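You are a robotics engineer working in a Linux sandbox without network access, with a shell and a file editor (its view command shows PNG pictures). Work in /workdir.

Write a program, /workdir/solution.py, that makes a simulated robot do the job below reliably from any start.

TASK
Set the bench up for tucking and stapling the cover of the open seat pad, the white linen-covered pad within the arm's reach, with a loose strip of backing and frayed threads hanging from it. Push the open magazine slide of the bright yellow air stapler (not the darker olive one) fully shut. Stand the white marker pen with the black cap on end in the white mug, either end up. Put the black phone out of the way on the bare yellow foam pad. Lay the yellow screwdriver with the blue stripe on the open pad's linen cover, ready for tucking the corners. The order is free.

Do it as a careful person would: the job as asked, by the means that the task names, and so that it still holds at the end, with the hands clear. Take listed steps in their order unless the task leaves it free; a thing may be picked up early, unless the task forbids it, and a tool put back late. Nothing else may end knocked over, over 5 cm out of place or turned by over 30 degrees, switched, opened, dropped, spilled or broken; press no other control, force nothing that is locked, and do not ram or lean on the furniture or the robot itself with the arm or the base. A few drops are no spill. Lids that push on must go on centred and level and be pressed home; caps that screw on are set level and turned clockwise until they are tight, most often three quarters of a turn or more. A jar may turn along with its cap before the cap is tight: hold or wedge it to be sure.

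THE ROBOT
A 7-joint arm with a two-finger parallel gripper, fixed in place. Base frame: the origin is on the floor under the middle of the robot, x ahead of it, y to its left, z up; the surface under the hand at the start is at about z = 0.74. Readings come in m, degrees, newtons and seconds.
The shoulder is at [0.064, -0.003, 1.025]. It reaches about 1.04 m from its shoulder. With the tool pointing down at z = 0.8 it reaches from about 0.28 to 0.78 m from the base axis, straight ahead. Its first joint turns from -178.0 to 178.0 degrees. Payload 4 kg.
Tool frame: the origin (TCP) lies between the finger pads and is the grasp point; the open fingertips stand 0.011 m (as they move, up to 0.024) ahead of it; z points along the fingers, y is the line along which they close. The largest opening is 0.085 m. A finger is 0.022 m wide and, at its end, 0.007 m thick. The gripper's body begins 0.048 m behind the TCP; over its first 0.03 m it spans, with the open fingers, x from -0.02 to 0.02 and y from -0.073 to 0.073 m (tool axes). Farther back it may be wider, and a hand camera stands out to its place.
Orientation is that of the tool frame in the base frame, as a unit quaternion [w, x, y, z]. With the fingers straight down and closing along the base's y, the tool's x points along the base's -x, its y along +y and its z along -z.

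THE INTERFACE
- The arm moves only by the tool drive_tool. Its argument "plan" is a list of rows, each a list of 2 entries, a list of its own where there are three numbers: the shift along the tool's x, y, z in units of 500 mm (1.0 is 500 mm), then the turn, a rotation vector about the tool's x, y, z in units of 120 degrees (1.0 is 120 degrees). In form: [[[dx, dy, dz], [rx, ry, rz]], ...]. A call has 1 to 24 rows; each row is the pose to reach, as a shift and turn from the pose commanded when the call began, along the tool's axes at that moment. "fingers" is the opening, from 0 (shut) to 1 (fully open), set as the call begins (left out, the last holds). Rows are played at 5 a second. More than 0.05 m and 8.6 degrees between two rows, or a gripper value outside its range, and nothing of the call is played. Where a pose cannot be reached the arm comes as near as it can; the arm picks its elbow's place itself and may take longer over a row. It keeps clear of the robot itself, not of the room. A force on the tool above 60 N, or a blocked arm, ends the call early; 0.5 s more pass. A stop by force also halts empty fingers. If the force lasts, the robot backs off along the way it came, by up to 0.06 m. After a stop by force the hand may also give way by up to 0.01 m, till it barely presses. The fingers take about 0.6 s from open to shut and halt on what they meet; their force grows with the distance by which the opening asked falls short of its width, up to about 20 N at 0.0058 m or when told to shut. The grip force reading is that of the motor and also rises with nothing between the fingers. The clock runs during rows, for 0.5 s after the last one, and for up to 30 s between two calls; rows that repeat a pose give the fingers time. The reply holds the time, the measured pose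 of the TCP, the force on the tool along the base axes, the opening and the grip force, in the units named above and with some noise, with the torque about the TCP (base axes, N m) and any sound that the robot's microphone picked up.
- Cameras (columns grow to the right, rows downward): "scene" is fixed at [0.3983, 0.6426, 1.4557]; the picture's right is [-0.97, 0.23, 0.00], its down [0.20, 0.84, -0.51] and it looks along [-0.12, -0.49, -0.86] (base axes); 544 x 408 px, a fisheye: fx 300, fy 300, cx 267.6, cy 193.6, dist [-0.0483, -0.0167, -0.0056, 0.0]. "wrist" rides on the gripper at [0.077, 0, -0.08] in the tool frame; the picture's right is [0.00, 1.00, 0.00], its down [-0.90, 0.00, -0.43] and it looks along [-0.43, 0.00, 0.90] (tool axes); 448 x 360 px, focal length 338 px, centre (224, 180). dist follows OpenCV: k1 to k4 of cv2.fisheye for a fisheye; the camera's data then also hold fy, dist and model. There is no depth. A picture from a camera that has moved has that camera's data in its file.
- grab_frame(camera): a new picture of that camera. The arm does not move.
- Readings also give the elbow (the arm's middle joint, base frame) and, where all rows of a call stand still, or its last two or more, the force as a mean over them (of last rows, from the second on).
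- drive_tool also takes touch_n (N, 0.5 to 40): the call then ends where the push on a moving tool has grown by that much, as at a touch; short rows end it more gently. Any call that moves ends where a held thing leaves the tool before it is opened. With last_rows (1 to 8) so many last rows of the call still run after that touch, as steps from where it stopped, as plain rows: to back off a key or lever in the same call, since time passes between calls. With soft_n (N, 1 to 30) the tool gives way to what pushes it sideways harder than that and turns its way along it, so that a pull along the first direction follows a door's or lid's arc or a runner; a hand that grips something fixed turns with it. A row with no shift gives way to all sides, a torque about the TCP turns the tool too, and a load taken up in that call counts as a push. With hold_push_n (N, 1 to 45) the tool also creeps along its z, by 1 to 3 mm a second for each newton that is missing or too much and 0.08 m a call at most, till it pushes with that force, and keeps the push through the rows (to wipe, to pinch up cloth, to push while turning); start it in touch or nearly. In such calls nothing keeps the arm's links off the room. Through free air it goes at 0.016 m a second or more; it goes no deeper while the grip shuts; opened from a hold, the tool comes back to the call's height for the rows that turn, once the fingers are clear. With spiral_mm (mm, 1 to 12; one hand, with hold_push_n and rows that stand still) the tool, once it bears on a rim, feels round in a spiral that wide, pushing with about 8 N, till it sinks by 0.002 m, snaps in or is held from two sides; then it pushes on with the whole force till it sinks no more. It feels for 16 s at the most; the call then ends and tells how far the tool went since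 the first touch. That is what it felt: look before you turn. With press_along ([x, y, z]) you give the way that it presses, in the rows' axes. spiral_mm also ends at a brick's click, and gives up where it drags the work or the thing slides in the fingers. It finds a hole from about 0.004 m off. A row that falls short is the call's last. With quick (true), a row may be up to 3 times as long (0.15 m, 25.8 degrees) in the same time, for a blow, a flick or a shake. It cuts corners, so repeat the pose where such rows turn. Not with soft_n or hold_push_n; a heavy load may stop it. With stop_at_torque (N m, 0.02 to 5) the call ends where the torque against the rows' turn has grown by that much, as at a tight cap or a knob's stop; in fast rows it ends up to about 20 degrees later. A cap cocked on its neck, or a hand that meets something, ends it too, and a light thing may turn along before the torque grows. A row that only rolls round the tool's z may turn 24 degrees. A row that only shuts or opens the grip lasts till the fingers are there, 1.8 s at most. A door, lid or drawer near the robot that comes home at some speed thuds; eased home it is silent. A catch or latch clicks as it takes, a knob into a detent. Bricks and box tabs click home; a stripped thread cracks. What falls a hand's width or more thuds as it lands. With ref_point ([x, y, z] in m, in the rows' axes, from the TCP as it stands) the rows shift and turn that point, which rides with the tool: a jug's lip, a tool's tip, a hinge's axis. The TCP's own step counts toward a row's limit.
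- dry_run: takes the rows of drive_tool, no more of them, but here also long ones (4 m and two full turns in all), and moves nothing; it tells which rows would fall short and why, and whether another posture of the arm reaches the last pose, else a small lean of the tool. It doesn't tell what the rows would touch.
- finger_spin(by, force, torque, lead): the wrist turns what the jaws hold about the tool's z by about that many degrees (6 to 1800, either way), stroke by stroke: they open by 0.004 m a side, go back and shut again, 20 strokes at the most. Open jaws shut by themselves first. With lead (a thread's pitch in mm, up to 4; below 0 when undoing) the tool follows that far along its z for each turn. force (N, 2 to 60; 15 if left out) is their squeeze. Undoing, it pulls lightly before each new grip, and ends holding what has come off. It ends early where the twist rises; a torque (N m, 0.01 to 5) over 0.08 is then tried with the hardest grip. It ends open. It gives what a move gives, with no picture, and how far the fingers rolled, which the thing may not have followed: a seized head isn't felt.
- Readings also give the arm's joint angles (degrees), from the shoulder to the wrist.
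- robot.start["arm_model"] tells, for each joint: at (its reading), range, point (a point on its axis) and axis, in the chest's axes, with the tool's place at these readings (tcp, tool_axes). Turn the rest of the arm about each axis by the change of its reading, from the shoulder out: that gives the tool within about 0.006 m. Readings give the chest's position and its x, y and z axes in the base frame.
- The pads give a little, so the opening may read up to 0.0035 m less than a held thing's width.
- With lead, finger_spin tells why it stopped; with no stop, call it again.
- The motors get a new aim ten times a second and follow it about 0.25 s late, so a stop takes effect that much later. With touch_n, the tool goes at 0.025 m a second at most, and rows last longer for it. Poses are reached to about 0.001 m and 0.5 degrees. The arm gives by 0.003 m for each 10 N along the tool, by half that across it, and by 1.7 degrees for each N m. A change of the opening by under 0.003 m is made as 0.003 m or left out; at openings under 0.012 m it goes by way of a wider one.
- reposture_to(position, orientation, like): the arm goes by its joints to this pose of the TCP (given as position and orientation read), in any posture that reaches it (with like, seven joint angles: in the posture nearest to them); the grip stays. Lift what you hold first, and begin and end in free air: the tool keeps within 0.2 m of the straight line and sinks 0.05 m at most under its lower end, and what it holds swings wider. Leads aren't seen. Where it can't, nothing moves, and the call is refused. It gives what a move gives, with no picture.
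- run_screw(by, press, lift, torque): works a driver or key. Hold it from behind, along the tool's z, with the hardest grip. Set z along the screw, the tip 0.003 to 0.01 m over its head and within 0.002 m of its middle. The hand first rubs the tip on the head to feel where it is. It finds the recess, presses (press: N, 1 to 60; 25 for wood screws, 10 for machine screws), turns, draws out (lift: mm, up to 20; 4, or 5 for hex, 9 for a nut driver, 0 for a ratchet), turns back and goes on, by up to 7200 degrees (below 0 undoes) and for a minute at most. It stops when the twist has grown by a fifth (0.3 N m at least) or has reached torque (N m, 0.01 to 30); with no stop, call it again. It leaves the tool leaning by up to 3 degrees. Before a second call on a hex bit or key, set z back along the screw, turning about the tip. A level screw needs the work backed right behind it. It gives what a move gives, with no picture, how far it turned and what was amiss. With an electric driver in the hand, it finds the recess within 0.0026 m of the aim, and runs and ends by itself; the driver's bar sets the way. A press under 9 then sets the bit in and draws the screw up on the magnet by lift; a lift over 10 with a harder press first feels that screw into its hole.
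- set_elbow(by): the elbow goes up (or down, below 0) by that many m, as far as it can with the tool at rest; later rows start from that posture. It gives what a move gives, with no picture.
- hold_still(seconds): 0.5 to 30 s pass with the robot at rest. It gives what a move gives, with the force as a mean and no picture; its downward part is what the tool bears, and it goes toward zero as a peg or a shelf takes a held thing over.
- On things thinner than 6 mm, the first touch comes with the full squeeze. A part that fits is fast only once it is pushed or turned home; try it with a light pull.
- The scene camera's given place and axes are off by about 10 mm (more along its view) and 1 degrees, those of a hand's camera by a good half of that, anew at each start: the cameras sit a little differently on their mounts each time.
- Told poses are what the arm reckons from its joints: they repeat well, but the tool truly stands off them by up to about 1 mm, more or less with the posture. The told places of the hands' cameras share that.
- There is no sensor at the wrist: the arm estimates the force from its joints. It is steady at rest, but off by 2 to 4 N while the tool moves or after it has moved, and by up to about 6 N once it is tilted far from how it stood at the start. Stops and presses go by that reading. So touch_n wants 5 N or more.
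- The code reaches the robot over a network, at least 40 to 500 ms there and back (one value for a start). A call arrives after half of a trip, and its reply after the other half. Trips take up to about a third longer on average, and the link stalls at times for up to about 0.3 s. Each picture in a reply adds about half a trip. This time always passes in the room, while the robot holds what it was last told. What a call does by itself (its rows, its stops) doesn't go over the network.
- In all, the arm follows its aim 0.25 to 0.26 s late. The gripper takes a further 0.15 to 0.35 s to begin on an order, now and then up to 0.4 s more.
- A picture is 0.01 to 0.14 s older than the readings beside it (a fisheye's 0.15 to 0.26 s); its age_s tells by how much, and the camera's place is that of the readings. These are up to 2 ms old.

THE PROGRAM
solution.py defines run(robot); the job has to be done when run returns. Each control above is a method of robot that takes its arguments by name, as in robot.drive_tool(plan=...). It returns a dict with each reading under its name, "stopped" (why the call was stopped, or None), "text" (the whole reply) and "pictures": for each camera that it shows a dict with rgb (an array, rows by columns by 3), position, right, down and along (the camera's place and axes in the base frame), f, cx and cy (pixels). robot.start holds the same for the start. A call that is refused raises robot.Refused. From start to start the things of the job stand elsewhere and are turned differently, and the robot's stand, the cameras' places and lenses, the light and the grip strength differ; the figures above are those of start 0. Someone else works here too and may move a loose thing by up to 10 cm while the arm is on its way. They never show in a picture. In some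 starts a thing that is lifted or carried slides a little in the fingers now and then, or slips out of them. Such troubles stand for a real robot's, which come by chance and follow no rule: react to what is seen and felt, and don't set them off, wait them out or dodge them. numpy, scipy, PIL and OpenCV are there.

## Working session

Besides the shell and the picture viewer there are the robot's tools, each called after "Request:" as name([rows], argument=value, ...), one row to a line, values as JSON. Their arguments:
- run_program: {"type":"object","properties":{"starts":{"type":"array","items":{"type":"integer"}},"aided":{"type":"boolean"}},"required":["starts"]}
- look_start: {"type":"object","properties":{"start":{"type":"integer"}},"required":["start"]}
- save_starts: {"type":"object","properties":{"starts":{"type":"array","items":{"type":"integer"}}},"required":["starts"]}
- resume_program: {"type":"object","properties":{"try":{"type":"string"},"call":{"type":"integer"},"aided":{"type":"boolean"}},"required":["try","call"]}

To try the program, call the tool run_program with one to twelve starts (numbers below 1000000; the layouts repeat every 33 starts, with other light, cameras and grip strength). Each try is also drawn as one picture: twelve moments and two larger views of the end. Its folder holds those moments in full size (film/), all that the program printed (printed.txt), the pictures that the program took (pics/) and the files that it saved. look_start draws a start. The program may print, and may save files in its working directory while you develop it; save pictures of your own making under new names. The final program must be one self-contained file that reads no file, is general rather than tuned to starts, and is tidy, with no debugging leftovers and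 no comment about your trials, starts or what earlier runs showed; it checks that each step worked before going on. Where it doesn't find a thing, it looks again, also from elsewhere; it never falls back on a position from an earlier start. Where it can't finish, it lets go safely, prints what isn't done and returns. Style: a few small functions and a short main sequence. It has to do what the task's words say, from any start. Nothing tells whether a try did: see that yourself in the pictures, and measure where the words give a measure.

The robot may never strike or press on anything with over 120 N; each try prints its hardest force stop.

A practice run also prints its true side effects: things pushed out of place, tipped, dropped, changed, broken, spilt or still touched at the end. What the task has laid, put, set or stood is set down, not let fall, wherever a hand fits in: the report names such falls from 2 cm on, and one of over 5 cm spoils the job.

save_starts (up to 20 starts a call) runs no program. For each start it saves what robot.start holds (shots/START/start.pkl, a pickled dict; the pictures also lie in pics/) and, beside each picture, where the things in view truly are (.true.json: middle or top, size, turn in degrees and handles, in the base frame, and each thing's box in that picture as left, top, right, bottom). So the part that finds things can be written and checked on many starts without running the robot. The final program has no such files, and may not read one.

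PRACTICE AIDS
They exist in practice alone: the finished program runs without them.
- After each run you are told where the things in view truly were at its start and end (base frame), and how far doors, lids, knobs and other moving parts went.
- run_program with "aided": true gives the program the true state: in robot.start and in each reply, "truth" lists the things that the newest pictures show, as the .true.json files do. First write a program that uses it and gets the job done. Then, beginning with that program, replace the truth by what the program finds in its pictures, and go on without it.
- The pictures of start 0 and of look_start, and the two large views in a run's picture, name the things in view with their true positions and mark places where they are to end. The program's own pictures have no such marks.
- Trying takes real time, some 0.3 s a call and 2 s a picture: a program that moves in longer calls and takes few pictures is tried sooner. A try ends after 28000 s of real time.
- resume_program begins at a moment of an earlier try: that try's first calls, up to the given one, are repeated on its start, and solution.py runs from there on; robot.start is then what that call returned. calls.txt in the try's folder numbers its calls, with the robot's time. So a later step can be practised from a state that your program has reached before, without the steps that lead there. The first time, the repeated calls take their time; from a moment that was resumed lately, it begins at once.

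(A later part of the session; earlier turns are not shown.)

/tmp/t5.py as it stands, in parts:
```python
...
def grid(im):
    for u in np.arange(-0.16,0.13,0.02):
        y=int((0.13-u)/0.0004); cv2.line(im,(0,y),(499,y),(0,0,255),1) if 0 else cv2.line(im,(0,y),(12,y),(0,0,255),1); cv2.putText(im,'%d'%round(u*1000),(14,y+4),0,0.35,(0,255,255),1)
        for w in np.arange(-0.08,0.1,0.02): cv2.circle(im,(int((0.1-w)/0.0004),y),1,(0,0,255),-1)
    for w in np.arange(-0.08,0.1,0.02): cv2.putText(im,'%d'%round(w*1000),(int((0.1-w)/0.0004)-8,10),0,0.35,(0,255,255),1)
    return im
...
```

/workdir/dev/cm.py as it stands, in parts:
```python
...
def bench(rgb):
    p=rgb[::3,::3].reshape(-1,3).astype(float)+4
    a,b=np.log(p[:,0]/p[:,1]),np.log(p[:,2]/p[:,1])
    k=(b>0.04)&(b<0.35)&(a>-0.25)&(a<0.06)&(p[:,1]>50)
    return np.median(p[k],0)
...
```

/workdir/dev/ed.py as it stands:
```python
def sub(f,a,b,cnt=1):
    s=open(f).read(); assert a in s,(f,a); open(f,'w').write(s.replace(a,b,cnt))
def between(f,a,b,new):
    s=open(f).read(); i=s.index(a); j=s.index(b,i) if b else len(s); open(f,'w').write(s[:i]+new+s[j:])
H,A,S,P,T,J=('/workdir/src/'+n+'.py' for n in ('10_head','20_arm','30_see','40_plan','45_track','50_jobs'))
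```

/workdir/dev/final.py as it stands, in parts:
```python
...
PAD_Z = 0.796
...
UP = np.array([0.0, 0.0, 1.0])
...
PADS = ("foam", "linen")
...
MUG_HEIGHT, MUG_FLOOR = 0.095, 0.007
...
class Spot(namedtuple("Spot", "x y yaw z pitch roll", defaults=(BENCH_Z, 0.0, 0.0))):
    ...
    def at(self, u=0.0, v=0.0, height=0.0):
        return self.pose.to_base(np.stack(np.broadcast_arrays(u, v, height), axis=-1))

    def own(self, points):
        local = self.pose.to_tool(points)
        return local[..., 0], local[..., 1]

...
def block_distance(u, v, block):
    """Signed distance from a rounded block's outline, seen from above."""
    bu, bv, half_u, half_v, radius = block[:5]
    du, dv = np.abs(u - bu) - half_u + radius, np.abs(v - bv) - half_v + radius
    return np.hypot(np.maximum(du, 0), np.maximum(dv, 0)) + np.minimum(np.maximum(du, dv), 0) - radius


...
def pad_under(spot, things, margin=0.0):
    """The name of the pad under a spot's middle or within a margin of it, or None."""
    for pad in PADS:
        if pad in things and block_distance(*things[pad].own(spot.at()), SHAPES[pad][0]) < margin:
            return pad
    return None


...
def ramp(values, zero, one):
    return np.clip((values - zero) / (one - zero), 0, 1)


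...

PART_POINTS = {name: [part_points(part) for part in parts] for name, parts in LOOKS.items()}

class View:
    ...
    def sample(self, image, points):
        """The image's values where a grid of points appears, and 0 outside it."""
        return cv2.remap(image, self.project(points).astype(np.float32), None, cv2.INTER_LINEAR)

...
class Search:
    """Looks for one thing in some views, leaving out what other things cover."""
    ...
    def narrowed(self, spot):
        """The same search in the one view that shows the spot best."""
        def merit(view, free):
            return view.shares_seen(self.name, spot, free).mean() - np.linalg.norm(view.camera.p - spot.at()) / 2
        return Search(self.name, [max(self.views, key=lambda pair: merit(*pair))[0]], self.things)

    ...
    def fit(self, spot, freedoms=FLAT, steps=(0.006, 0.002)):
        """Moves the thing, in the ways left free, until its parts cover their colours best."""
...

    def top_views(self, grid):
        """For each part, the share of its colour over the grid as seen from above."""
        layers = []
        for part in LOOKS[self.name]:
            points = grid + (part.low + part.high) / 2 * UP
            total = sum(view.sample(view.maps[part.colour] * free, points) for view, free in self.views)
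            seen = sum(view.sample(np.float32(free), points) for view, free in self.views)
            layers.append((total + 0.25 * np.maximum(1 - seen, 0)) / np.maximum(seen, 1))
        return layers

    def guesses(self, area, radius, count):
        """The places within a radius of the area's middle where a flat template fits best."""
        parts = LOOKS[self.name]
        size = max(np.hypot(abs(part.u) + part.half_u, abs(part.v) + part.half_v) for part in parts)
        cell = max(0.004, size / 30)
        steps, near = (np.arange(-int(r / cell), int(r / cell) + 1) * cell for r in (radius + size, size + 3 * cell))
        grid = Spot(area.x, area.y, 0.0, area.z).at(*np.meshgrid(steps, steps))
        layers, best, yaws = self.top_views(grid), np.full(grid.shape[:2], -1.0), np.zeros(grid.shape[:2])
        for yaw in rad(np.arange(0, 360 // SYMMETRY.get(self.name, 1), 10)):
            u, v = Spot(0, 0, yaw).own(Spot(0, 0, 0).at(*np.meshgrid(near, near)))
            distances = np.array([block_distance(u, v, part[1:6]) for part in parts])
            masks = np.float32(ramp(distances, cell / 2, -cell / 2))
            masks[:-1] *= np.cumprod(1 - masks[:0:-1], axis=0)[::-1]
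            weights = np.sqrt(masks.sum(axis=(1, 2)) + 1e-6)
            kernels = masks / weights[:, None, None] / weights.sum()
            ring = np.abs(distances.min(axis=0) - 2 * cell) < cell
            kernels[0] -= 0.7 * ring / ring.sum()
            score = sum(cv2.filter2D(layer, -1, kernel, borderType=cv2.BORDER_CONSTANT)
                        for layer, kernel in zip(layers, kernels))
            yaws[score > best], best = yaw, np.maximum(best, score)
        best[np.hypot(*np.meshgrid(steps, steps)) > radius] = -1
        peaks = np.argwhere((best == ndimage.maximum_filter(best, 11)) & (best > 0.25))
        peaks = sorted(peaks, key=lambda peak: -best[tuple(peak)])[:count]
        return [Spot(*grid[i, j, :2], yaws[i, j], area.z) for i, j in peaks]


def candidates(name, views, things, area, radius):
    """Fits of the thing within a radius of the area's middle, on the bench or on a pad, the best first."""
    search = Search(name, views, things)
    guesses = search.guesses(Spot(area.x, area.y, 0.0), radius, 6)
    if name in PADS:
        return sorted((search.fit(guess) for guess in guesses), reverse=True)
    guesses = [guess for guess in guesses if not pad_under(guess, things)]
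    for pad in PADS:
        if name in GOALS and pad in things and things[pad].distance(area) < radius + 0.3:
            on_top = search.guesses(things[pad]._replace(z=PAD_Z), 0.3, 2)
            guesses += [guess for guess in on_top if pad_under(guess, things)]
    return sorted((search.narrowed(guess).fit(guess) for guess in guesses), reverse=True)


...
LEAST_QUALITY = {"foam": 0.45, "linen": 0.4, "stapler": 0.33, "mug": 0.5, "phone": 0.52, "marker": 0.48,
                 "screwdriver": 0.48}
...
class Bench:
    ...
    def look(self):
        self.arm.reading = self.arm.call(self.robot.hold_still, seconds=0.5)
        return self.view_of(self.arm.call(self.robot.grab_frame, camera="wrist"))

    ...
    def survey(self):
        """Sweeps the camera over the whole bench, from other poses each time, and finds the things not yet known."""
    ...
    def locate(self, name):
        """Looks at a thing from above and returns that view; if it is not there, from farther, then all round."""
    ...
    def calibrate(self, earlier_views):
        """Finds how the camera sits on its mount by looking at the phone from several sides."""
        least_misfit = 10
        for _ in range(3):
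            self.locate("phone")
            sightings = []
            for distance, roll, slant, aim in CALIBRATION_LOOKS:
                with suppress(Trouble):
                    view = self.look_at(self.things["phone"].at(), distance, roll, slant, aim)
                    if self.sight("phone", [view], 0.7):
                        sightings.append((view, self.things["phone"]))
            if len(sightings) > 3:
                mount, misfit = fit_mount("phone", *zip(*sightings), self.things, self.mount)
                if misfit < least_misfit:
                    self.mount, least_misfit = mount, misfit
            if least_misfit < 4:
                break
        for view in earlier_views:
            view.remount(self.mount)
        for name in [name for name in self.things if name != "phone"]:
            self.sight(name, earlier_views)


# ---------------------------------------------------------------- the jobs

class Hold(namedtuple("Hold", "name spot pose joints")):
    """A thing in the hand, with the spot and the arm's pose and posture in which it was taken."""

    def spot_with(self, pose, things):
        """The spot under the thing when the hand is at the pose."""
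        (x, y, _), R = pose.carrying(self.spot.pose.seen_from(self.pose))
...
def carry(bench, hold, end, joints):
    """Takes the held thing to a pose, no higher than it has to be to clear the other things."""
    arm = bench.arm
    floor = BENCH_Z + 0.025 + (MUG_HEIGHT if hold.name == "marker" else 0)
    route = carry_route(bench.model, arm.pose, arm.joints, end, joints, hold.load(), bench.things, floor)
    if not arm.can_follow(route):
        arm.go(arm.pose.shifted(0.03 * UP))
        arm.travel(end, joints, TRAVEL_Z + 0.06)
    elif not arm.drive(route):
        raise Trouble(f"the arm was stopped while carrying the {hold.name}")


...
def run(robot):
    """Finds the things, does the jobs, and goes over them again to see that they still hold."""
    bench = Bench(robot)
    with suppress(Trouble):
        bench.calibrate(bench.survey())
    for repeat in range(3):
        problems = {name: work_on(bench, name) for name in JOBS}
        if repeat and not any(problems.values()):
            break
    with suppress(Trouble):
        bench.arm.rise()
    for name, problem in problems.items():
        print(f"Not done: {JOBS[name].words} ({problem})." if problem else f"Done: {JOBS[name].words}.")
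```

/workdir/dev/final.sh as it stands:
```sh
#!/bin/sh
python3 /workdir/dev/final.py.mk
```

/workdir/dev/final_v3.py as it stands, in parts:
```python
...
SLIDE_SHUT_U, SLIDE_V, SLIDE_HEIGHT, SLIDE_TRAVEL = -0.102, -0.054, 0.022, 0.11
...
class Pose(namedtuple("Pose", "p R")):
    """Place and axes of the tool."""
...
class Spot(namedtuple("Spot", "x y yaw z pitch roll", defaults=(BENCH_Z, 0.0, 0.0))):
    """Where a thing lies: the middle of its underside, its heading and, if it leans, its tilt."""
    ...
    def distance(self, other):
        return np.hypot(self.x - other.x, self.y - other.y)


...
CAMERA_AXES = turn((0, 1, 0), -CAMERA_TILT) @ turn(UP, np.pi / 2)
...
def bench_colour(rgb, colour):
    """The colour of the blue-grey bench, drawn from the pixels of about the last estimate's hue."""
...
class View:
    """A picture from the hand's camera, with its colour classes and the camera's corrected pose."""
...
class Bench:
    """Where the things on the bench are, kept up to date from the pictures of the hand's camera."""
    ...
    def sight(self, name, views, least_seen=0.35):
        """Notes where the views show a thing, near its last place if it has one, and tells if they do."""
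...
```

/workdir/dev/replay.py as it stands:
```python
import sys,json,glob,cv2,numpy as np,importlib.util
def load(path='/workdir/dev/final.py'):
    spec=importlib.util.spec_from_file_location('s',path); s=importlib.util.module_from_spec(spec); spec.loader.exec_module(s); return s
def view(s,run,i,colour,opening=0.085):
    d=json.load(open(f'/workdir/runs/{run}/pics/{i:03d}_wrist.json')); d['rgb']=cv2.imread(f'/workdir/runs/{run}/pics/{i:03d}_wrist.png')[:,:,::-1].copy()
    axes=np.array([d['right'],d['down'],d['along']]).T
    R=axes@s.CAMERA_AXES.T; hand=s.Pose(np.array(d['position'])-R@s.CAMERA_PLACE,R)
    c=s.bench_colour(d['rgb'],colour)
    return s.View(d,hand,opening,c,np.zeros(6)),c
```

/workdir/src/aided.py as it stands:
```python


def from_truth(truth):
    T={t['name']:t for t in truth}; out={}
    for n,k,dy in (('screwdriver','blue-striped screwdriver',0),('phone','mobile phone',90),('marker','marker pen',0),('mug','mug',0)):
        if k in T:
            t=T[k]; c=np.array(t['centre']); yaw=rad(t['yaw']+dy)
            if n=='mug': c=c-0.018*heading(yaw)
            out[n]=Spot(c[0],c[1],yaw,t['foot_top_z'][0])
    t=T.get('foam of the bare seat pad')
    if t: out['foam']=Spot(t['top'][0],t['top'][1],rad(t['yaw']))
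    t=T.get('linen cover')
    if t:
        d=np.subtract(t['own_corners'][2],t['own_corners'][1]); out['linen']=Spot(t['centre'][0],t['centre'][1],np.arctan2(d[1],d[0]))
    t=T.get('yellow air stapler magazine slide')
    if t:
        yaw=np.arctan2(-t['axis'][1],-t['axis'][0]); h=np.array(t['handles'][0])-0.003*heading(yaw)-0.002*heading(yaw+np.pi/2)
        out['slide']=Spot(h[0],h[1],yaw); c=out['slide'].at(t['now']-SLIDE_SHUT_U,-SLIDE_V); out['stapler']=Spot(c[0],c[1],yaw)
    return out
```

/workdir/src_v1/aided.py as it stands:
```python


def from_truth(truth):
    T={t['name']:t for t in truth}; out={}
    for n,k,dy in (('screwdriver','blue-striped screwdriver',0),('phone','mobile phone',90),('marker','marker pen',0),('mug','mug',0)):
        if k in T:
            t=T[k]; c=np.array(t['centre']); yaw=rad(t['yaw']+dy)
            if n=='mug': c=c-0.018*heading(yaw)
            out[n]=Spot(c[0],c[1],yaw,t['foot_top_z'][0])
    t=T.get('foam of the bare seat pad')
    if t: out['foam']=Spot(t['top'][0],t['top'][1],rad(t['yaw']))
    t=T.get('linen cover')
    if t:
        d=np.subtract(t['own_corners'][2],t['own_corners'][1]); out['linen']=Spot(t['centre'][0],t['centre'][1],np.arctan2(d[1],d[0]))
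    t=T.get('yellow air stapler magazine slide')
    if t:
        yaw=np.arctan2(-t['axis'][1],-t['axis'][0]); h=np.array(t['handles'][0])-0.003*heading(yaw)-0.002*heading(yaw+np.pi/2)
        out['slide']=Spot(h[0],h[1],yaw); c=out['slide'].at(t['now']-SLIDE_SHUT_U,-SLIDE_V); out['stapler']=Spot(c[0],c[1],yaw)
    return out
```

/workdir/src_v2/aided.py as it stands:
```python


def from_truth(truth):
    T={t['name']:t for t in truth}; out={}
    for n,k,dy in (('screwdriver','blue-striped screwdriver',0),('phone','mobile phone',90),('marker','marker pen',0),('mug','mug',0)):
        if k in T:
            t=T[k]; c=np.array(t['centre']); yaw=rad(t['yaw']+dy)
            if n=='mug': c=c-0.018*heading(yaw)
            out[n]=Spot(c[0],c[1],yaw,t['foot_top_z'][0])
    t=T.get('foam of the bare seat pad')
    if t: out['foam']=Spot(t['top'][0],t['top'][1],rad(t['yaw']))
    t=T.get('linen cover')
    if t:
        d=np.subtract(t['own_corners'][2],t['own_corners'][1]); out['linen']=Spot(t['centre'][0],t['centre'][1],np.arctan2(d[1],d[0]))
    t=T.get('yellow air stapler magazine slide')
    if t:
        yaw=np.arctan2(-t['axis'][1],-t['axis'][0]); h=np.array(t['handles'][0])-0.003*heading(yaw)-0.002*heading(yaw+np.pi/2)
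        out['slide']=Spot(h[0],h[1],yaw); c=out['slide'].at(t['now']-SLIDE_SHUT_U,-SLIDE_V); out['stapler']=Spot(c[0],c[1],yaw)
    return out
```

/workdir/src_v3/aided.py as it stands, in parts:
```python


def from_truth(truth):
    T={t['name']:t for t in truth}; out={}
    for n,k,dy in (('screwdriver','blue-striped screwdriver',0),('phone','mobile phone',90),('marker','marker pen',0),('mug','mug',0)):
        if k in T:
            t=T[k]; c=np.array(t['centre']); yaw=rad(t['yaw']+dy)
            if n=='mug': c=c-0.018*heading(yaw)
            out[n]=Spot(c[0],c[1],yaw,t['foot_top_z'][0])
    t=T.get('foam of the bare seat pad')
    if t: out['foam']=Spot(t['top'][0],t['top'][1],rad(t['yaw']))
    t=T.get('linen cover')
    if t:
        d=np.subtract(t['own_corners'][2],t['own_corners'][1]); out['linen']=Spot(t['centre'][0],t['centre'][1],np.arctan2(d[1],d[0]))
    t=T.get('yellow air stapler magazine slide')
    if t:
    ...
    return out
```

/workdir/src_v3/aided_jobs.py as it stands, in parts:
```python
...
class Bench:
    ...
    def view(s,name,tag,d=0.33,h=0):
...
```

```bash
cd /workdir; cat > dev/surveyset.py <<'E'
import sys,glob,pickle,re; sys.path.insert(0,'/workdir/dev')
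from replay import *
s=load(); ns=dict(np=np,rad=s.rad,heading=s.heading,Spot=s.Spot,SLIDE_SHUT_U=s.SLIDE_SHUT_U,SLIDE_V=s.SLIDE_V); exec(open('/workdir/src/aided.py').read(),ns)
T={}; sets={}
for f in sorted(glob.glob('/workdir/runs/*/shots.pkl')):
    run=f.split('/')[-2]; n=int(run.split('start')[1]); S=pickle.load(open(f,'rb'))
    sv=[x for x in S if x['tag'] in('survey/run','run/run')][:7]
    if not sv or S[0]['tag'] not in('survey/run','run/run') or S[0]['clock']>30: continue
    for x in sv[::-1]:
        if x['truth']:
            for k,v in ns['from_truth'](x['truth']).items(): T.setdefault(n%33,{})[k]=tuple(v)
    if len(sv)>=6: sets[n]=[(x['pic'],x['pose'],x['opening']) for x in sv]
for r in sorted(glob.glob('/workdir/runs/03*_start*')):
    run=r.split('/')[-1]; n=int(run.split('start')[1]); L=[]
    for f in sorted(glob.glob(r+'/pics/*_wrist.png'))[:7]:
        d=json.load(open(f[:-3]+'json')); d['rgb']=cv2.imread(f)[:,:,::-1].copy()
        R=np.array([d['right'],d['down'],d['along']]).T@s.CAMERA_AXES.T
        L.append((d,(np.array(d['position'])-R@s.CAMERA_PLACE,R),0.085))
    sets[n]=L
print(len(sets),len(T),[k for k in range(33) if len(T.get(k,{}))<8])
pickle.dump((sets,T),open('/workdir/dev/surveys.pkl','wb'))
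E
python3 dev/surveyset.py
cat > dev/surveyeval.py <<'E'
import sys,pickle,time,os; os.environ['OMP_NUM_THREADS']='1'; sys.path.insert(0,'/workdir/dev')
from replay import *
from multiprocessing import Pool
cv2.setNumThreads(1)
s=load(sys.argv[1]); sets,T=pickle.load(open('/workdir/dev/surveys.pkl','rb'))
jit=float(sys.argv[2]) if len(sys.argv)>2 else 0
def one(n):
    col=np.array([105.,115,135]); vs=[]; rng=np.random.default_rng(n); mount=jit*rng.normal(size=6)*(0.003,0.003,0.004,0.007,0.007,0.007)
    for pic,pose,o in sets[n]:
        col=s.bench_colour(pic['rgb'],col); vs.append(s.View(pic,s.Pose(*pose),o,col,mount))
    b=s.Bench.__new__(s.Bench); b.things={}; b.dropped=set()
    class M: shoulder=np.array([0.064,0,1.025])
    b.model=M; out=[]; t=time.process_time()
    for name in s.LEAST_QUALITY:
        ok=b.sight(name,vs); tr=T.get(n%33,{}).get(name)
        if not ok: out.append(name+' MISSED')
        elif tr and s.Spot(*tr).distance(b.things[name])>0.045: out.append(name+' WRONG %.3f'%s.Spot(*tr).distance(b.things[name]))
    return n,out,time.process_time()-t
if __name__=='__main__':
    R=Pool(2).map(one,sorted(sets),1)
    for n,o,t in R:
        if o: print(n,o)
    print(len(R),'sets; time',np.mean([r[2] for r in R]).round(1))
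E
time python3 dev/surveyeval.py dev/final_v3.py
```

```text
74 33 []
28 ['marker MISSED']
42 ['screwdriver MISSED']
48 ['mug MISSED']
159 ['marker MISSED']
176 ['mug MISSED', 'marker MISSED']
74 sets; time 11.8
real	7m24.855s
user	14m31.186s
sys	0m5.549s
```

```bash
cd /workdir; python3 - <<'E'
import sys; sys.path.insert(0,'dev')
from ed import *
sub(S,'''    def guesses(self, area, radius, count):
        """The places within a radius of the area's middle where a flat template fits best."""''','''    def guesses(self, area, radius):
        """The places within a radius of the area's middle where a flat template fits, the best first."""''')
sub(S,'''        peaks = sorted(peaks, key=lambda peak: -best[tuple(peak)])[:count]
''','''        peaks = sorted(peaks, key=lambda peak: -best[tuple(peak)])
''')
sub(S,'''    guesses = search.guesses(Spot(area.x, area.y, 0.0), radius, 6)
    if name in PADS:
        return sorted((search.fit(guess) for guess in guesses), reverse=True)
    guesses = [guess for guess in guesses if not pad_under(guess, things)]
''','''    guesses = search.guesses(Spot(area.x, area.y, 0.0), radius)
    if name in PADS:
        return sorted((search.fit(guess) for guess in guesses[:6]), reverse=True)
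    guesses = [guess for guess in guesses if not pad_under(guess, things)][:6 if radius < 0.5 else 30]
''')
sub(S,'''search.guesses(things[pad]._replace(z=PAD_Z), 0.3, 2)''','''search.guesses(things[pad]._replace(z=PAD_Z), 0.3)[:2]''')
sub(T,'''        for name in [name for name in self.things if name != "phone"]:
            self.sight(name, earlier_views)
''','''        for name in [name for name in self.things if name != "phone"]:
            self.sight(name, earlier_views)

    def take_stock(self):
        """Finds all things before the hand goes down among them; the mug, which tips easily, gets a close look."""
        views = []
        while self.surveys < 3 and len(self.things) < len(LEAST_QUALITY):
            views += self.survey()
        self.calibrate(views)
        self.locate("mug")
''')
sub(J,'bench.calibrate(bench.survey())','bench.take_stock()')
sub(J,'''(MUG_HEIGHT if hold.name == "marker" else 0)
    route''','''(MUG_HEIGHT if hold.name == "marker" or "mug" not in bench.things else 0)
    route''')
E
sh dev/final.sh; python3 dev/lint.py; diff dev/final.py dev/final_v3.py; (timeout 560 python3 - <<'E'
import sys; sys.argv=['x','/workdir/dev/final.py']; sys.path.insert(0,'/workdir/dev')
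import surveyeval as e
from multiprocessing import Pool
for r in Pool(2).map(e.one,[28,42,48,159,176,132],1): print(r)
E
)
```

```text
unused ['run']
undefined []
662,663c662,663
<     def guesses(self, area, radius):
<         """The places within a radius of the area's middle where a flat template fits, the best first."""
---
>     def guesses(self, area, radius, count):
>         """The places within a radius of the area's middle where a flat template fits best."""
684c684
<         peaks = sorted(peaks, key=lambda peak: -best[tuple(peak)])
---
>         peaks = sorted(peaks, key=lambda peak: -best[tuple(peak)])[:count]
691c691
<     guesses = search.guesses(Spot(area.x, area.y, 0.0), radius)
---
>     guesses = search.guesses(Spot(area.x, area.y, 0.0), radius, 6)
693,694c693,694
<         return sorted((search.fit(guess) for guess in guesses[:6]), reverse=True)
<     guesses = [guess for guess in guesses if not pad_under(guess, things)][:6 if radius < 0.5 else 30]
---
>         return sorted((search.fit(guess) for guess in guesses), reverse=True)
>     guesses = [guess for guess in guesses if not pad_under(guess, things)]
697c697
<             on_top = search.guesses(things[pad]._replace(z=PAD_Z), 0.3)[:2]
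---
>             on_top = search.guesses(things[pad]._replace(z=PAD_Z), 0.3, 2)
1138,1145d1137
<     def take_stock(self):
<         """Finds all things before the hand goes down among them; the mug, which tips easily, gets a close look."""
<         views = []
<         while self.surveys < 3 and len(self.things) < len(LEAST_QUALITY):
<             views += self.survey()
<         self.calibrate(views)
<         self.locate("mug")
< 
1231c1223
<     floor = BENCH_Z + 0.025 + (MUG_HEIGHT if hold.name == "marker" or "mug" not in bench.things else 0)
---
>     floor = BENCH_Z + 0.025 + (MUG_HEIGHT if hold.name == "marker" else 0)
1393c1385
<         bench.take_stock()
---
>         bench.calibrate(bench.survey())
(28, [], 14.182335307)
(42, ['screwdriver MISSED'], 15.277712976)
(48, [], 15.203520745)
(159, ['marker MISSED'], 13.998488889999999)
(176, [], 13.214055162999998)
(132, [], 12.994835700000003)
```

```bash
cd /workdir; cat > /tmp/t.py <<'E'
import sys; sys.argv=['x','/workdir/dev/final.py']; sys.path.insert(0,'/workdir/dev')
from surveyeval import *
ims=[]
for n,target in ((42,'screwdriver'),(159,'marker')):
    col=np.array([105.,115,135]); vs=[]
    for pic,pose,o in sets[n]:
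        col=s.bench_colour(pic['rgb'],col); vs.append(s.View(pic,s.Pose(*pose),o,col,np.zeros(6)))
    b=s.Bench.__new__(s.Bench); b.things={}; b.dropped=set()
    class M: shoulder=np.array([0.064,0,1.025])
    b.model=M
    for name in s.LEAST_QUALITY:
        if name==target:
            tr=s.Spot(*T[n%33][name]); se=s.Search(name,vs,b.things); print(n,name,np.round(tr[:3],3))
            for k,g in enumerate(se.guesses(s.Spot(0.064,0,0),0.98)):
                if g.distance(tr)<0.08:
                    m=se.narrowed(g).fit(g); print('   ',k,np.round(g[:3],3),round(m.quality,2),round(m.seen,2),np.round(m.spot[:3],3))
            for v in vs:
                m=s.Search(name,[v],b.things).fit(tr)
                if m.seen>0.2:
                    print('  view',round(m.quality,2),round(m.seen,2),np.round(m.spot[:3],3)); ims.append(v.rgb[:,:,::-1])
            break
        b.sight(name,vs)
cv2.imwrite('/workdir/viz/a.png',np.hstack(ims[:4]))
E
python3 /tmp/t.py
```

```text
42 screwdriver [ 0.589  0.161 -3.002]
    0 [0.604 0.164 3.142] 0.4 1.0 [0.603 0.161 3.188]
  view 0.6 0.65 [ 0.588  0.171 -3.032]
  view 0.62 1.0 [ 0.602  0.154 -3.006]
  view 0.66 0.38 [ 0.597  0.151 -3.014]
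159 marker [ 0.836 -0.13  -2.88 ]
    104 [ 0.852 -0.132  3.491] 0.61 1.0 [ 0.85  -0.129  3.401]
    143 [ 0.888 -0.12   0.349] 0.4 1.0 [ 0.886 -0.119  0.294]
  view 0.66 1.0 [ 0.845 -0.123 -2.882]
  view 0.61 1.0 [ 0.849 -0.13  -2.869]
  view 0.65 0.72 [ 0.853 -0.136 -2.872]
```

View /workdir/viz/a.png

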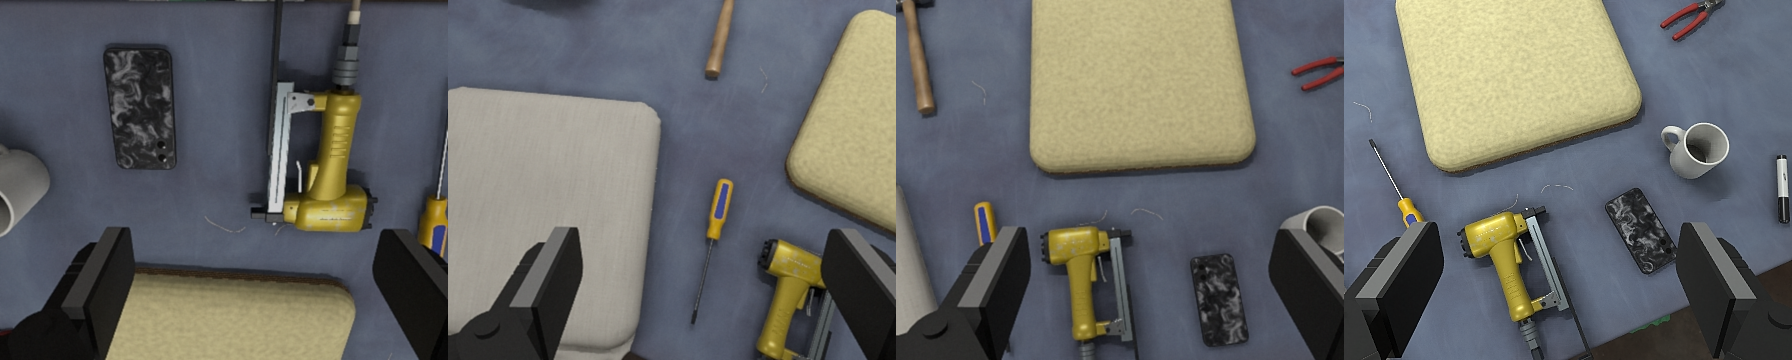

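```bash
cd /workdir; python3 - <<'E'
import sys; sys.path.insert(0,'dev')
from ed import *
between(S,'    def top_views(self, grid):','    def guesses(','''    def top_view(self, colour, points):
        """The share of a colour over a grid of points, as seen from above."""
        total = sum(view.sample(view.maps[colour] * free, points) for view, free in self.views)
        seen = sum(view.sample(np.float32(free), points) for view, free in self.views)
        return (total + 0.25 * np.maximum(1 - seen, 0)) / np.maximum(seen, 1)

''')
sub(S,'''        layers, best, yaws = self.top_views(grid), np.full(grid.shape[:2], -1.0), np.zeros(grid.shape[:2])
''','''        layers = [self.top_view(part.colour, grid + (part.low + part.high) / 2 * UP) for part in parts]
        best, yaws = np.full(grid.shape[:2], -1.0), np.zeros(grid.shape[:2])
''')
sub(S,'''        peaks = sorted(peaks, key=lambda peak: -best[tuple(peak)])
''','''        if self.name not in PADS and area.z < PAD_Z:
            best *= 0.2 + ramp(cv2.blur(self.top_view("bench", grid), (len(near), len(near))), 0.1, 0.4)
        peaks = sorted(peaks, key=lambda peak: -best[tuple(peak)])
''')
sub(S,'''"""The places within a radius of the area's middle where a flat template fits, the best first."""''','''"""Places within a radius of the area's middle where a flat template fits, ranked by fit and by the ground."""''')
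E
sh dev/final.sh; python3 dev/lint.py; awk 'length>120' dev/final.py; python3 /tmp/t.py | grep -v view; (python3 dev/surveyeval.py dev/final.py 0 > /tmp/e0.txt 2>&1; python3 dev/surveyeval.py dev/final.py 1 > /tmp/e1.txt 2>&1; cat /tmp/e0.txt /tmp/e1.txt)
```

```text
unused ['run']
undefined []
long guesses 26
42 screwdriver [ 0.589  0.161 -3.002]
    0 [0.604 0.164 3.142] 0.4 1.0 [0.603 0.161 3.188]
159 marker [ 0.836 -0.13  -2.88 ]
    0 [ 0.852 -0.132  3.491] 0.61 1.0 [ 0.85  -0.129  3.401]
    2 [ 0.888 -0.12   0.349] 0.4 1.0 [ 0.886 -0.119  0.294]
Still running in the background as job /tmp/bash_jobs.1000/d49f77439263 (pid 7867).
```

```bash
cd /workdir; python3 - <<'E'
import sys; sys.path.insert(0,'dev')
from ed import *
between(S,'''            u, v = Spot(0, 0, yaw).own(''','''            yaws[score > best]''','''            score = sum(cv2.filter2D(layer, -1, kernel, borderType=cv2.BORDER_CONSTANT)
                        for layer, kernel in zip(layers, flat_template(parts, yaw, near)))
''')
sub(S,'''PART_POINTS = {''','''def flat_template(parts, yaw, steps):
    """A kernel for each part of a thing seen from above; the first also counts against its colour all round."""
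    u, v = Spot(0, 0, yaw).own(Spot(0, 0, 0).at(*np.meshgrid(steps, steps)))
    distances, cell = np.array([block_distance(u, v, part[1:6]) for part in parts]), steps[1] - steps[0]
    masks = np.float32(ramp(distances, cell / 2, -cell / 2))
    masks[:-1] *= np.cumprod(1 - masks[:0:-1], axis=0)[::-1]
    weights = np.sqrt(masks.sum(axis=(1, 2)) + 1e-6)
    kernels = masks / weights[:, None, None] / weights.sum()
    ring = np.abs(distances.min(axis=0) - 2 * cell) < cell
    kernels[0] -= 0.7 * ring / ring.sum()
    return kernels


PART_POINTS = {''')
E
sh dev/final.sh; python3 dev/lint.py; sed -n '/def guesses/,/^def leaning_fit/p' dev/final.py; cat /tmp/e0.txt
```

```text
unused ['run']
undefined []
    def guesses(self, area, radius):
        """Places within a radius of the area's middle where a flat template fits, ranked by fit and by the ground."""
        parts = LOOKS[self.name]
        size = max(np.hypot(abs(part.u) + part.half_u, abs(part.v) + part.half_v) for part in parts)
        cell = max(0.004, size / 30)
        steps, near = (np.arange(-int(r / cell), int(r / cell) + 1) * cell for r in (radius + size, size + 3 * cell))
        grid = Spot(area.x, area.y, 0.0, area.z).at(*np.meshgrid(steps, steps))
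        layers = [self.top_view(part.colour, grid + (part.low + part.high) / 2 * UP) for part in parts]
        best, yaws = np.full(grid.shape[:2], -1.0), np.zeros(grid.shape[:2])
        for yaw in rad(np.arange(0, 360 // SYMMETRY.get(self.name, 1), 10)):
            score = sum(cv2.filter2D(layer, -1, kernel, borderType=cv2.BORDER_CONSTANT)
                        for layer, kernel in zip(layers, flat_template(parts, yaw, near)))
            yaws[score > best], best = yaw, np.maximum(best, score)
        best[np.hypot(*np.meshgrid(steps, steps)) > radius] = -1
        peaks = np.argwhere((best == ndimage.maximum_filter(best, 11)) & (best > 0.25))
        if self.name not in PADS and area.z < PAD_Z:
            best *= 0.2 + ramp(cv2.blur(self.top_view("bench", grid), (len(near), len(near))), 0.1, 0.4)
        peaks = sorted(peaks, key=lambda peak: -best[tuple(peak)])
        return [Spot(*grid[i, j, :2], yaws[i, j], area.z) for i, j in peaks]


def candidates(name, views, things, area, radius):
    """Fits of the thing within a radius of the area's middle, on the bench or on a pad, the best first."""
    search = Search(name, views, things)
    guesses = search.guesses(Spot(area.x, area.y, 0.0), radius)
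    if name in PADS:
        return sorted((search.fit(guess) for guess in guesses[:6]), reverse=True)
    guesses = [guess for guess in guesses if not pad_under(guess, things)][:6 if radius < 0.5 else 30]
    for pad in PADS:
        if name in GOALS and pad in things and things[pad].distance(area) < radius + 0.3:
            on_top = search.guesses(things[pad]._replace(z=PAD_Z), 0.3)[:2]
            guesses += [guess for guess in on_top if pad_under(guess, things)]
    return sorted((search.narrowed(guess).fit(guess) for guess in guesses), reverse=True)


def leaning_fit(name, views, things):
42 ['screwdriver MISSED']
74 sets; time 14.5
```

```bash
cd /workdir; cat /tmp/e0.txt /tmp/e1.txt; cp dev/final.py solution.py; md5sum solution.py
```

```text
42 ['screwdriver MISSED']
74 sets; time 14.5
144 ['screwdriver MISSED']
152 ['marker MISSED']
158 ['foam MISSED']
74 sets; time 14.9
9d404d48aa7bbb1956ba41248bce925a  solution.py
```

Request:
run_program(starts=[176,48,42,159])

```text
start 176: the program ran to its end; ended at 530 s after 220 calls; force stops 0; side effects: none; picture: runs/034_start176/film.png
truly, at the start (base frame, m): yellow air stapler magazine slide middle [0.534, 0.155, 0.762], slid to 0.08 (shut 0.0, open 0.11); mobile phone middle [0.692, 0.059, 0.745], turned 47.0 degrees; foam of the bare seat pad top [0.976, 0.481, 0.796], turned -49.0 degrees; marker pen middle [0.769, -0.105, 0.749], turned 30.0 degrees; mug middle [0.788, 0.153, 0.787], turned -113.0 degrees; blue-striped screwdriver middle [0.632, 0.386, 0.755], turned -45.0 degrees; linen cover middle [0.19, 0.612, 0.778], its own corners [[-0.123, 0.463, 0.743], [0.286, 0.319, 0.751], [0.481, 0.718, 0.742], [0.104, 0.91, 0.742]], 83% lying open; yellow air stapler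 hose coupler middle [0.466, 0.197, 0.762], turned -45.0 degrees
truly, at the end (base frame, m): yellow air stapler magazine slide middle [0.591, 0.212, 0.762], slid to -0.0 (shut 0.0, open 0.11); mobile phone middle [0.846, 0.523, 0.8], turned 130.0 degrees; foam of the bare seat pad top [0.976, 0.481, 0.796], turned -49.0 degrees; marker pen middle [0.793, 0.173, 0.814], turned -36.0 degrees; mug middle [0.788, 0.153, 0.787], turned -113.0 degrees; linen cover middle [0.19, 0.612, 0.778], its own corners [[-0.122, 0.463, 0.741], [0.286, 0.319, 0.751], [0.481, 0.718, 0.742], [0.104, 0.91, 0.742]], 83% lying open; loose thread middle [0.737, 0.276, 0.741]; yellow air stapler hose coupler middle [0.466, 0.197, 0.762], turned -45.0 degrees; yellow air stapler middle [0.568, 0.273, 0.762], turned -45.0 degrees
truly, parts that move: yellow air stapler magazine slide slides from 0 (shut) to 110 (open) mm: 80 at the start, -0 to 80 on the way, -0 at the end; yellow air stapler trigger turns from 0 (shut) to 14 (open) degrees: -0 at the start, -0 to -0 on the way, -0 at the end; olive air stapler magazine slide slides from 0 (shut) to 110 (open) mm: 0 at the start, 0 to 0 on the way, 0 at the end
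Done: shut the stapler's magazine.
Done: lay the screwdriver on the linen pad.
Done: put the phone on the foam pad.
Done: stand the marker in the mug.

start 48: the program ran to its end; ended at 478 s after 217 calls; force stops 0; side effects: none; picture: runs/034_start48/film.png
truly, at the start (base frame, m): yellow air stapler magazine slide middle [0.388, -0.368, 0.762], slid to 0.08 (shut 0.0, open 0.11); mobile phone middle [0.529, -0.529, 0.745], turned 73.0 degrees; foam of the bare seat pad top [0.93, -0.45, 0.796], turned -94.0 degrees; marker pen middle [0.371, -0.8, 0.749], turned -84.0 degrees; mug middle [0.537, -0.761, 0.787], turned -22.0 degrees; blue-striped screwdriver middle [0.763, -0.163, 0.755], turned 1.0 degrees; linen cover middle [0.467, 0.199, 0.778], its own corners [[0.14, 0.314, 0.743], [0.328, -0.077, 0.751], [0.748, 0.067, 0.742], [0.617, 0.47, 0.742]], 83% lying open; yellow air stapler middle [0.495, -0.308, 0.762], turned -90.0 degrees; yellow air stapler hose coupler middle [0.369, -0.29, 0.762], turned -90.0 degrees; yellow air stapler trigger middle [0.523, -0.33, 0.762], turned to -0.0 degrees (shut 0.0, open 14.0); loose thread middle [0.617, -0.426, 0.741]
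truly, at the end (base frame, m): yellow air stapler magazine slide middle [0.468, -0.368, 0.762], slid to -0.0 (shut 0.0, open 0.11); mobile phone middle [0.884, -0.392, 0.801], turned 60.0 degrees; foam of the bare seat pad top [0.93, -0.45, 0.796], turned -94.0 degrees; marker pen middle [0.519, -0.752, 0.814], turned -36.0 degrees; mug middle [0.537, -0.761, 0.787], turned -22.0 degrees; blue-striped screwdriver middle [0.5, 0.117, 0.812], turned 30.0 degrees; linen cover middle [0.467, 0.199, 0.778], its own corners [[0.138, 0.315, 0.747], [0.328, -0.077, 0.751], [0.748, 0.067, 0.742], [0.617, 0.47, 0.742]], 83% lying open
truly, parts that move: yellow air stapler magazine slide slides from 0 (shut) to 110 (open) mm: 80 at the start, -0 to 80 on the way, -0 at the end; yellow air stapler trigger turns from 0 (shut) to 14 (open) degrees: -0 at the start, -0 to -0 on the way, -0 at the end
Done: shut the stapler's magazine.
Done: lay the screwdriver on the linen pad.
Done: put the phone on the foam pad.
Done: stand the marker in the mug.

start 42: the program ran to its end; ended at 553 s after 251 calls; force stops 0; side effects: none; picture: runs/034_start42/film.png
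truly, at the start (base frame, m): yellow air stapler magazine slide middle [0.438, -0.068, 0.762], slid to 0.08 (shut 0.0, open 0.11); mobile phone middle [0.497, -0.229, 0.745], turned -91.0 degrees; foam of the bare seat pad top [0.98, -0.15, 0.796], turned -94.0 degrees; marker pen middle [0.442, -0.522, 0.749], turned 8.0 degrees; mug middle [0.567, -0.407, 0.787], turned -169.0 degrees; blue-striped screwdriver middle [0.589, 0.161, 0.755], turned -172.0 degrees; linen cover middle [0.517, 0.499, 0.778], its own corners [[0.19, 0.614, 0.743], [0.378, 0.223, 0.751], [0.798, 0.367, 0.742], [0.667, 0.77, 0.742]], 83% lying open; yellow air stapler hose coupler middle [0.419, 0.01, 0.762], turned -90.0 degrees; yellow air stapler trigger middle [0.573, -0.03, 0.762], turned to -0.0 degrees (shut 0.0, open 14.0); yellow air stapler middle [0.545, -0.008, 0.762], turned -90.0 degrees; loose thread middle [0.667, -0.126, 0.741]
truly, at the end (base frame, m): yellow air stapler magazine slide middle [0.518, -0.068, 0.762], slid to -0.0 (shut 0.0, open 0.11); mobile phone middle [0.912, -0.077, 0.801], turned -100.0 degrees; foam of the bare seat pad top [0.98, -0.15, 0.796], turned -94.0 degrees; marker pen middle [0.584, -0.402, 0.814], turned 13.0 degrees; mug middle [0.567, -0.407, 0.787], turned -169.0 degrees; blue-striped screwdriver middle [0.449, 0.473, 0.813], turned -90.0 degrees; linen cover middle [0.517, 0.499, 0.778], its own corners [[0.188, 0.615, 0.747], [0.378, 0.223, 0.751], [0.798, 0.367, 0.742], [0.667, 0.77, 0.742]], 83% lying open
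truly, parts that move: yellow air stapler magazine slide slides from 0 (shut) to 110 (open) mm: 80 at the start, -0 to 80 on the way, -0 at the end; yellow air stapler trigger turns from 0 (shut) to 14 (open) degrees: -0 at the start, -0 to -0 on the way, -0 at the end; olive air stapler magazine slide slides from 0 (shut) to 110 (open) mm: 0 at the start, 0 to 0 on the way, 0 at the end
Done: shut the stapler's magazine.
Done: lay the screwdriver on the linen pad.
Done: put the phone on the foam pad.
Done: stand the marker in the mug.

start 159: the program ran to its end; ended at 494 s after 250 calls; force stops 0; side effects: none; picture: runs/034_start159/film.png
truly, at the start (base frame, m): yellow air stapler magazine slide middle [0.464, 0.155, 0.762], slid to 0.08 (shut 0.0, open 0.11); mobile phone middle [0.653, 0.096, 0.745], turned 142.0 degrees; foam of the bare seat pad top [0.905, 0.481, 0.796], turned -49.0 degrees; marker pen middle [0.836, -0.13, 0.749], turned -165.0 degrees; mug middle [0.824, 0.072, 0.787], turned 80.0 degrees; blue-striped screwdriver middle [0.534, 0.547, 0.755], turned 57.0 degrees; linen cover middle [0.119, 0.612, 0.778], its own corners [[-0.194, 0.463, 0.743], [0.216, 0.319, 0.751], [0.41, 0.718, 0.742], [0.033, 0.91, 0.742]], 83% lying open; backing strip middle [0.01, 0.398, 0.718], its own corners [[-0.165, 0.457, 0.681], [0.161, 0.292, 0.681], [0.184, 0.336, 0.753], [-0.142, 0.502, 0.753]], 60% lying open; yellow air stapler hose coupler middle [0.395, 0.198, 0.762], turned -45.0 degrees
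truly, at the end (base frame, m): yellow air stapler magazine slide middle [0.52, 0.212, 0.762], slid to -0.0 (shut 0.0, open 0.11); mobile phone middle [0.838, 0.478, 0.802], turned 120.0 degrees; foam of the bare seat pad top [0.905, 0.481, 0.796], turned -49.0 degrees; marker pen middle [0.819, 0.052, 0.814], turned -72.0 degrees; mug middle [0.824, 0.072, 0.787], turned 80.0 degrees; blue-striped screwdriver middle [0.131, 0.613, 0.813], turned 90.0 degrees; linen cover middle [0.119, 0.612, 0.778], its own corners [[-0.196, 0.462, 0.747], [0.216, 0.319, 0.751], [0.41, 0.718, 0.742], [0.033, 0.91, 0.742]], 83% lying open
truly, parts that move: yellow air stapler magazine slide slides from 0 (shut) to 110 (open) mm: 80 at the start, -0 to 80 on the way, -0 at the end; yellow air stapler trigger turns from 0 (shut) to 14 (open) degrees: -0 at the start, -0 to -0 on the way, -0 at the end
While trying to stand the marker in the mug: the marker has moved.
Done: shut the stapler's magazine.
Done: lay the screwdriver on the linen pad.
Done: put the phone on the foam pad.
Done: stand the marker in the mug.
```

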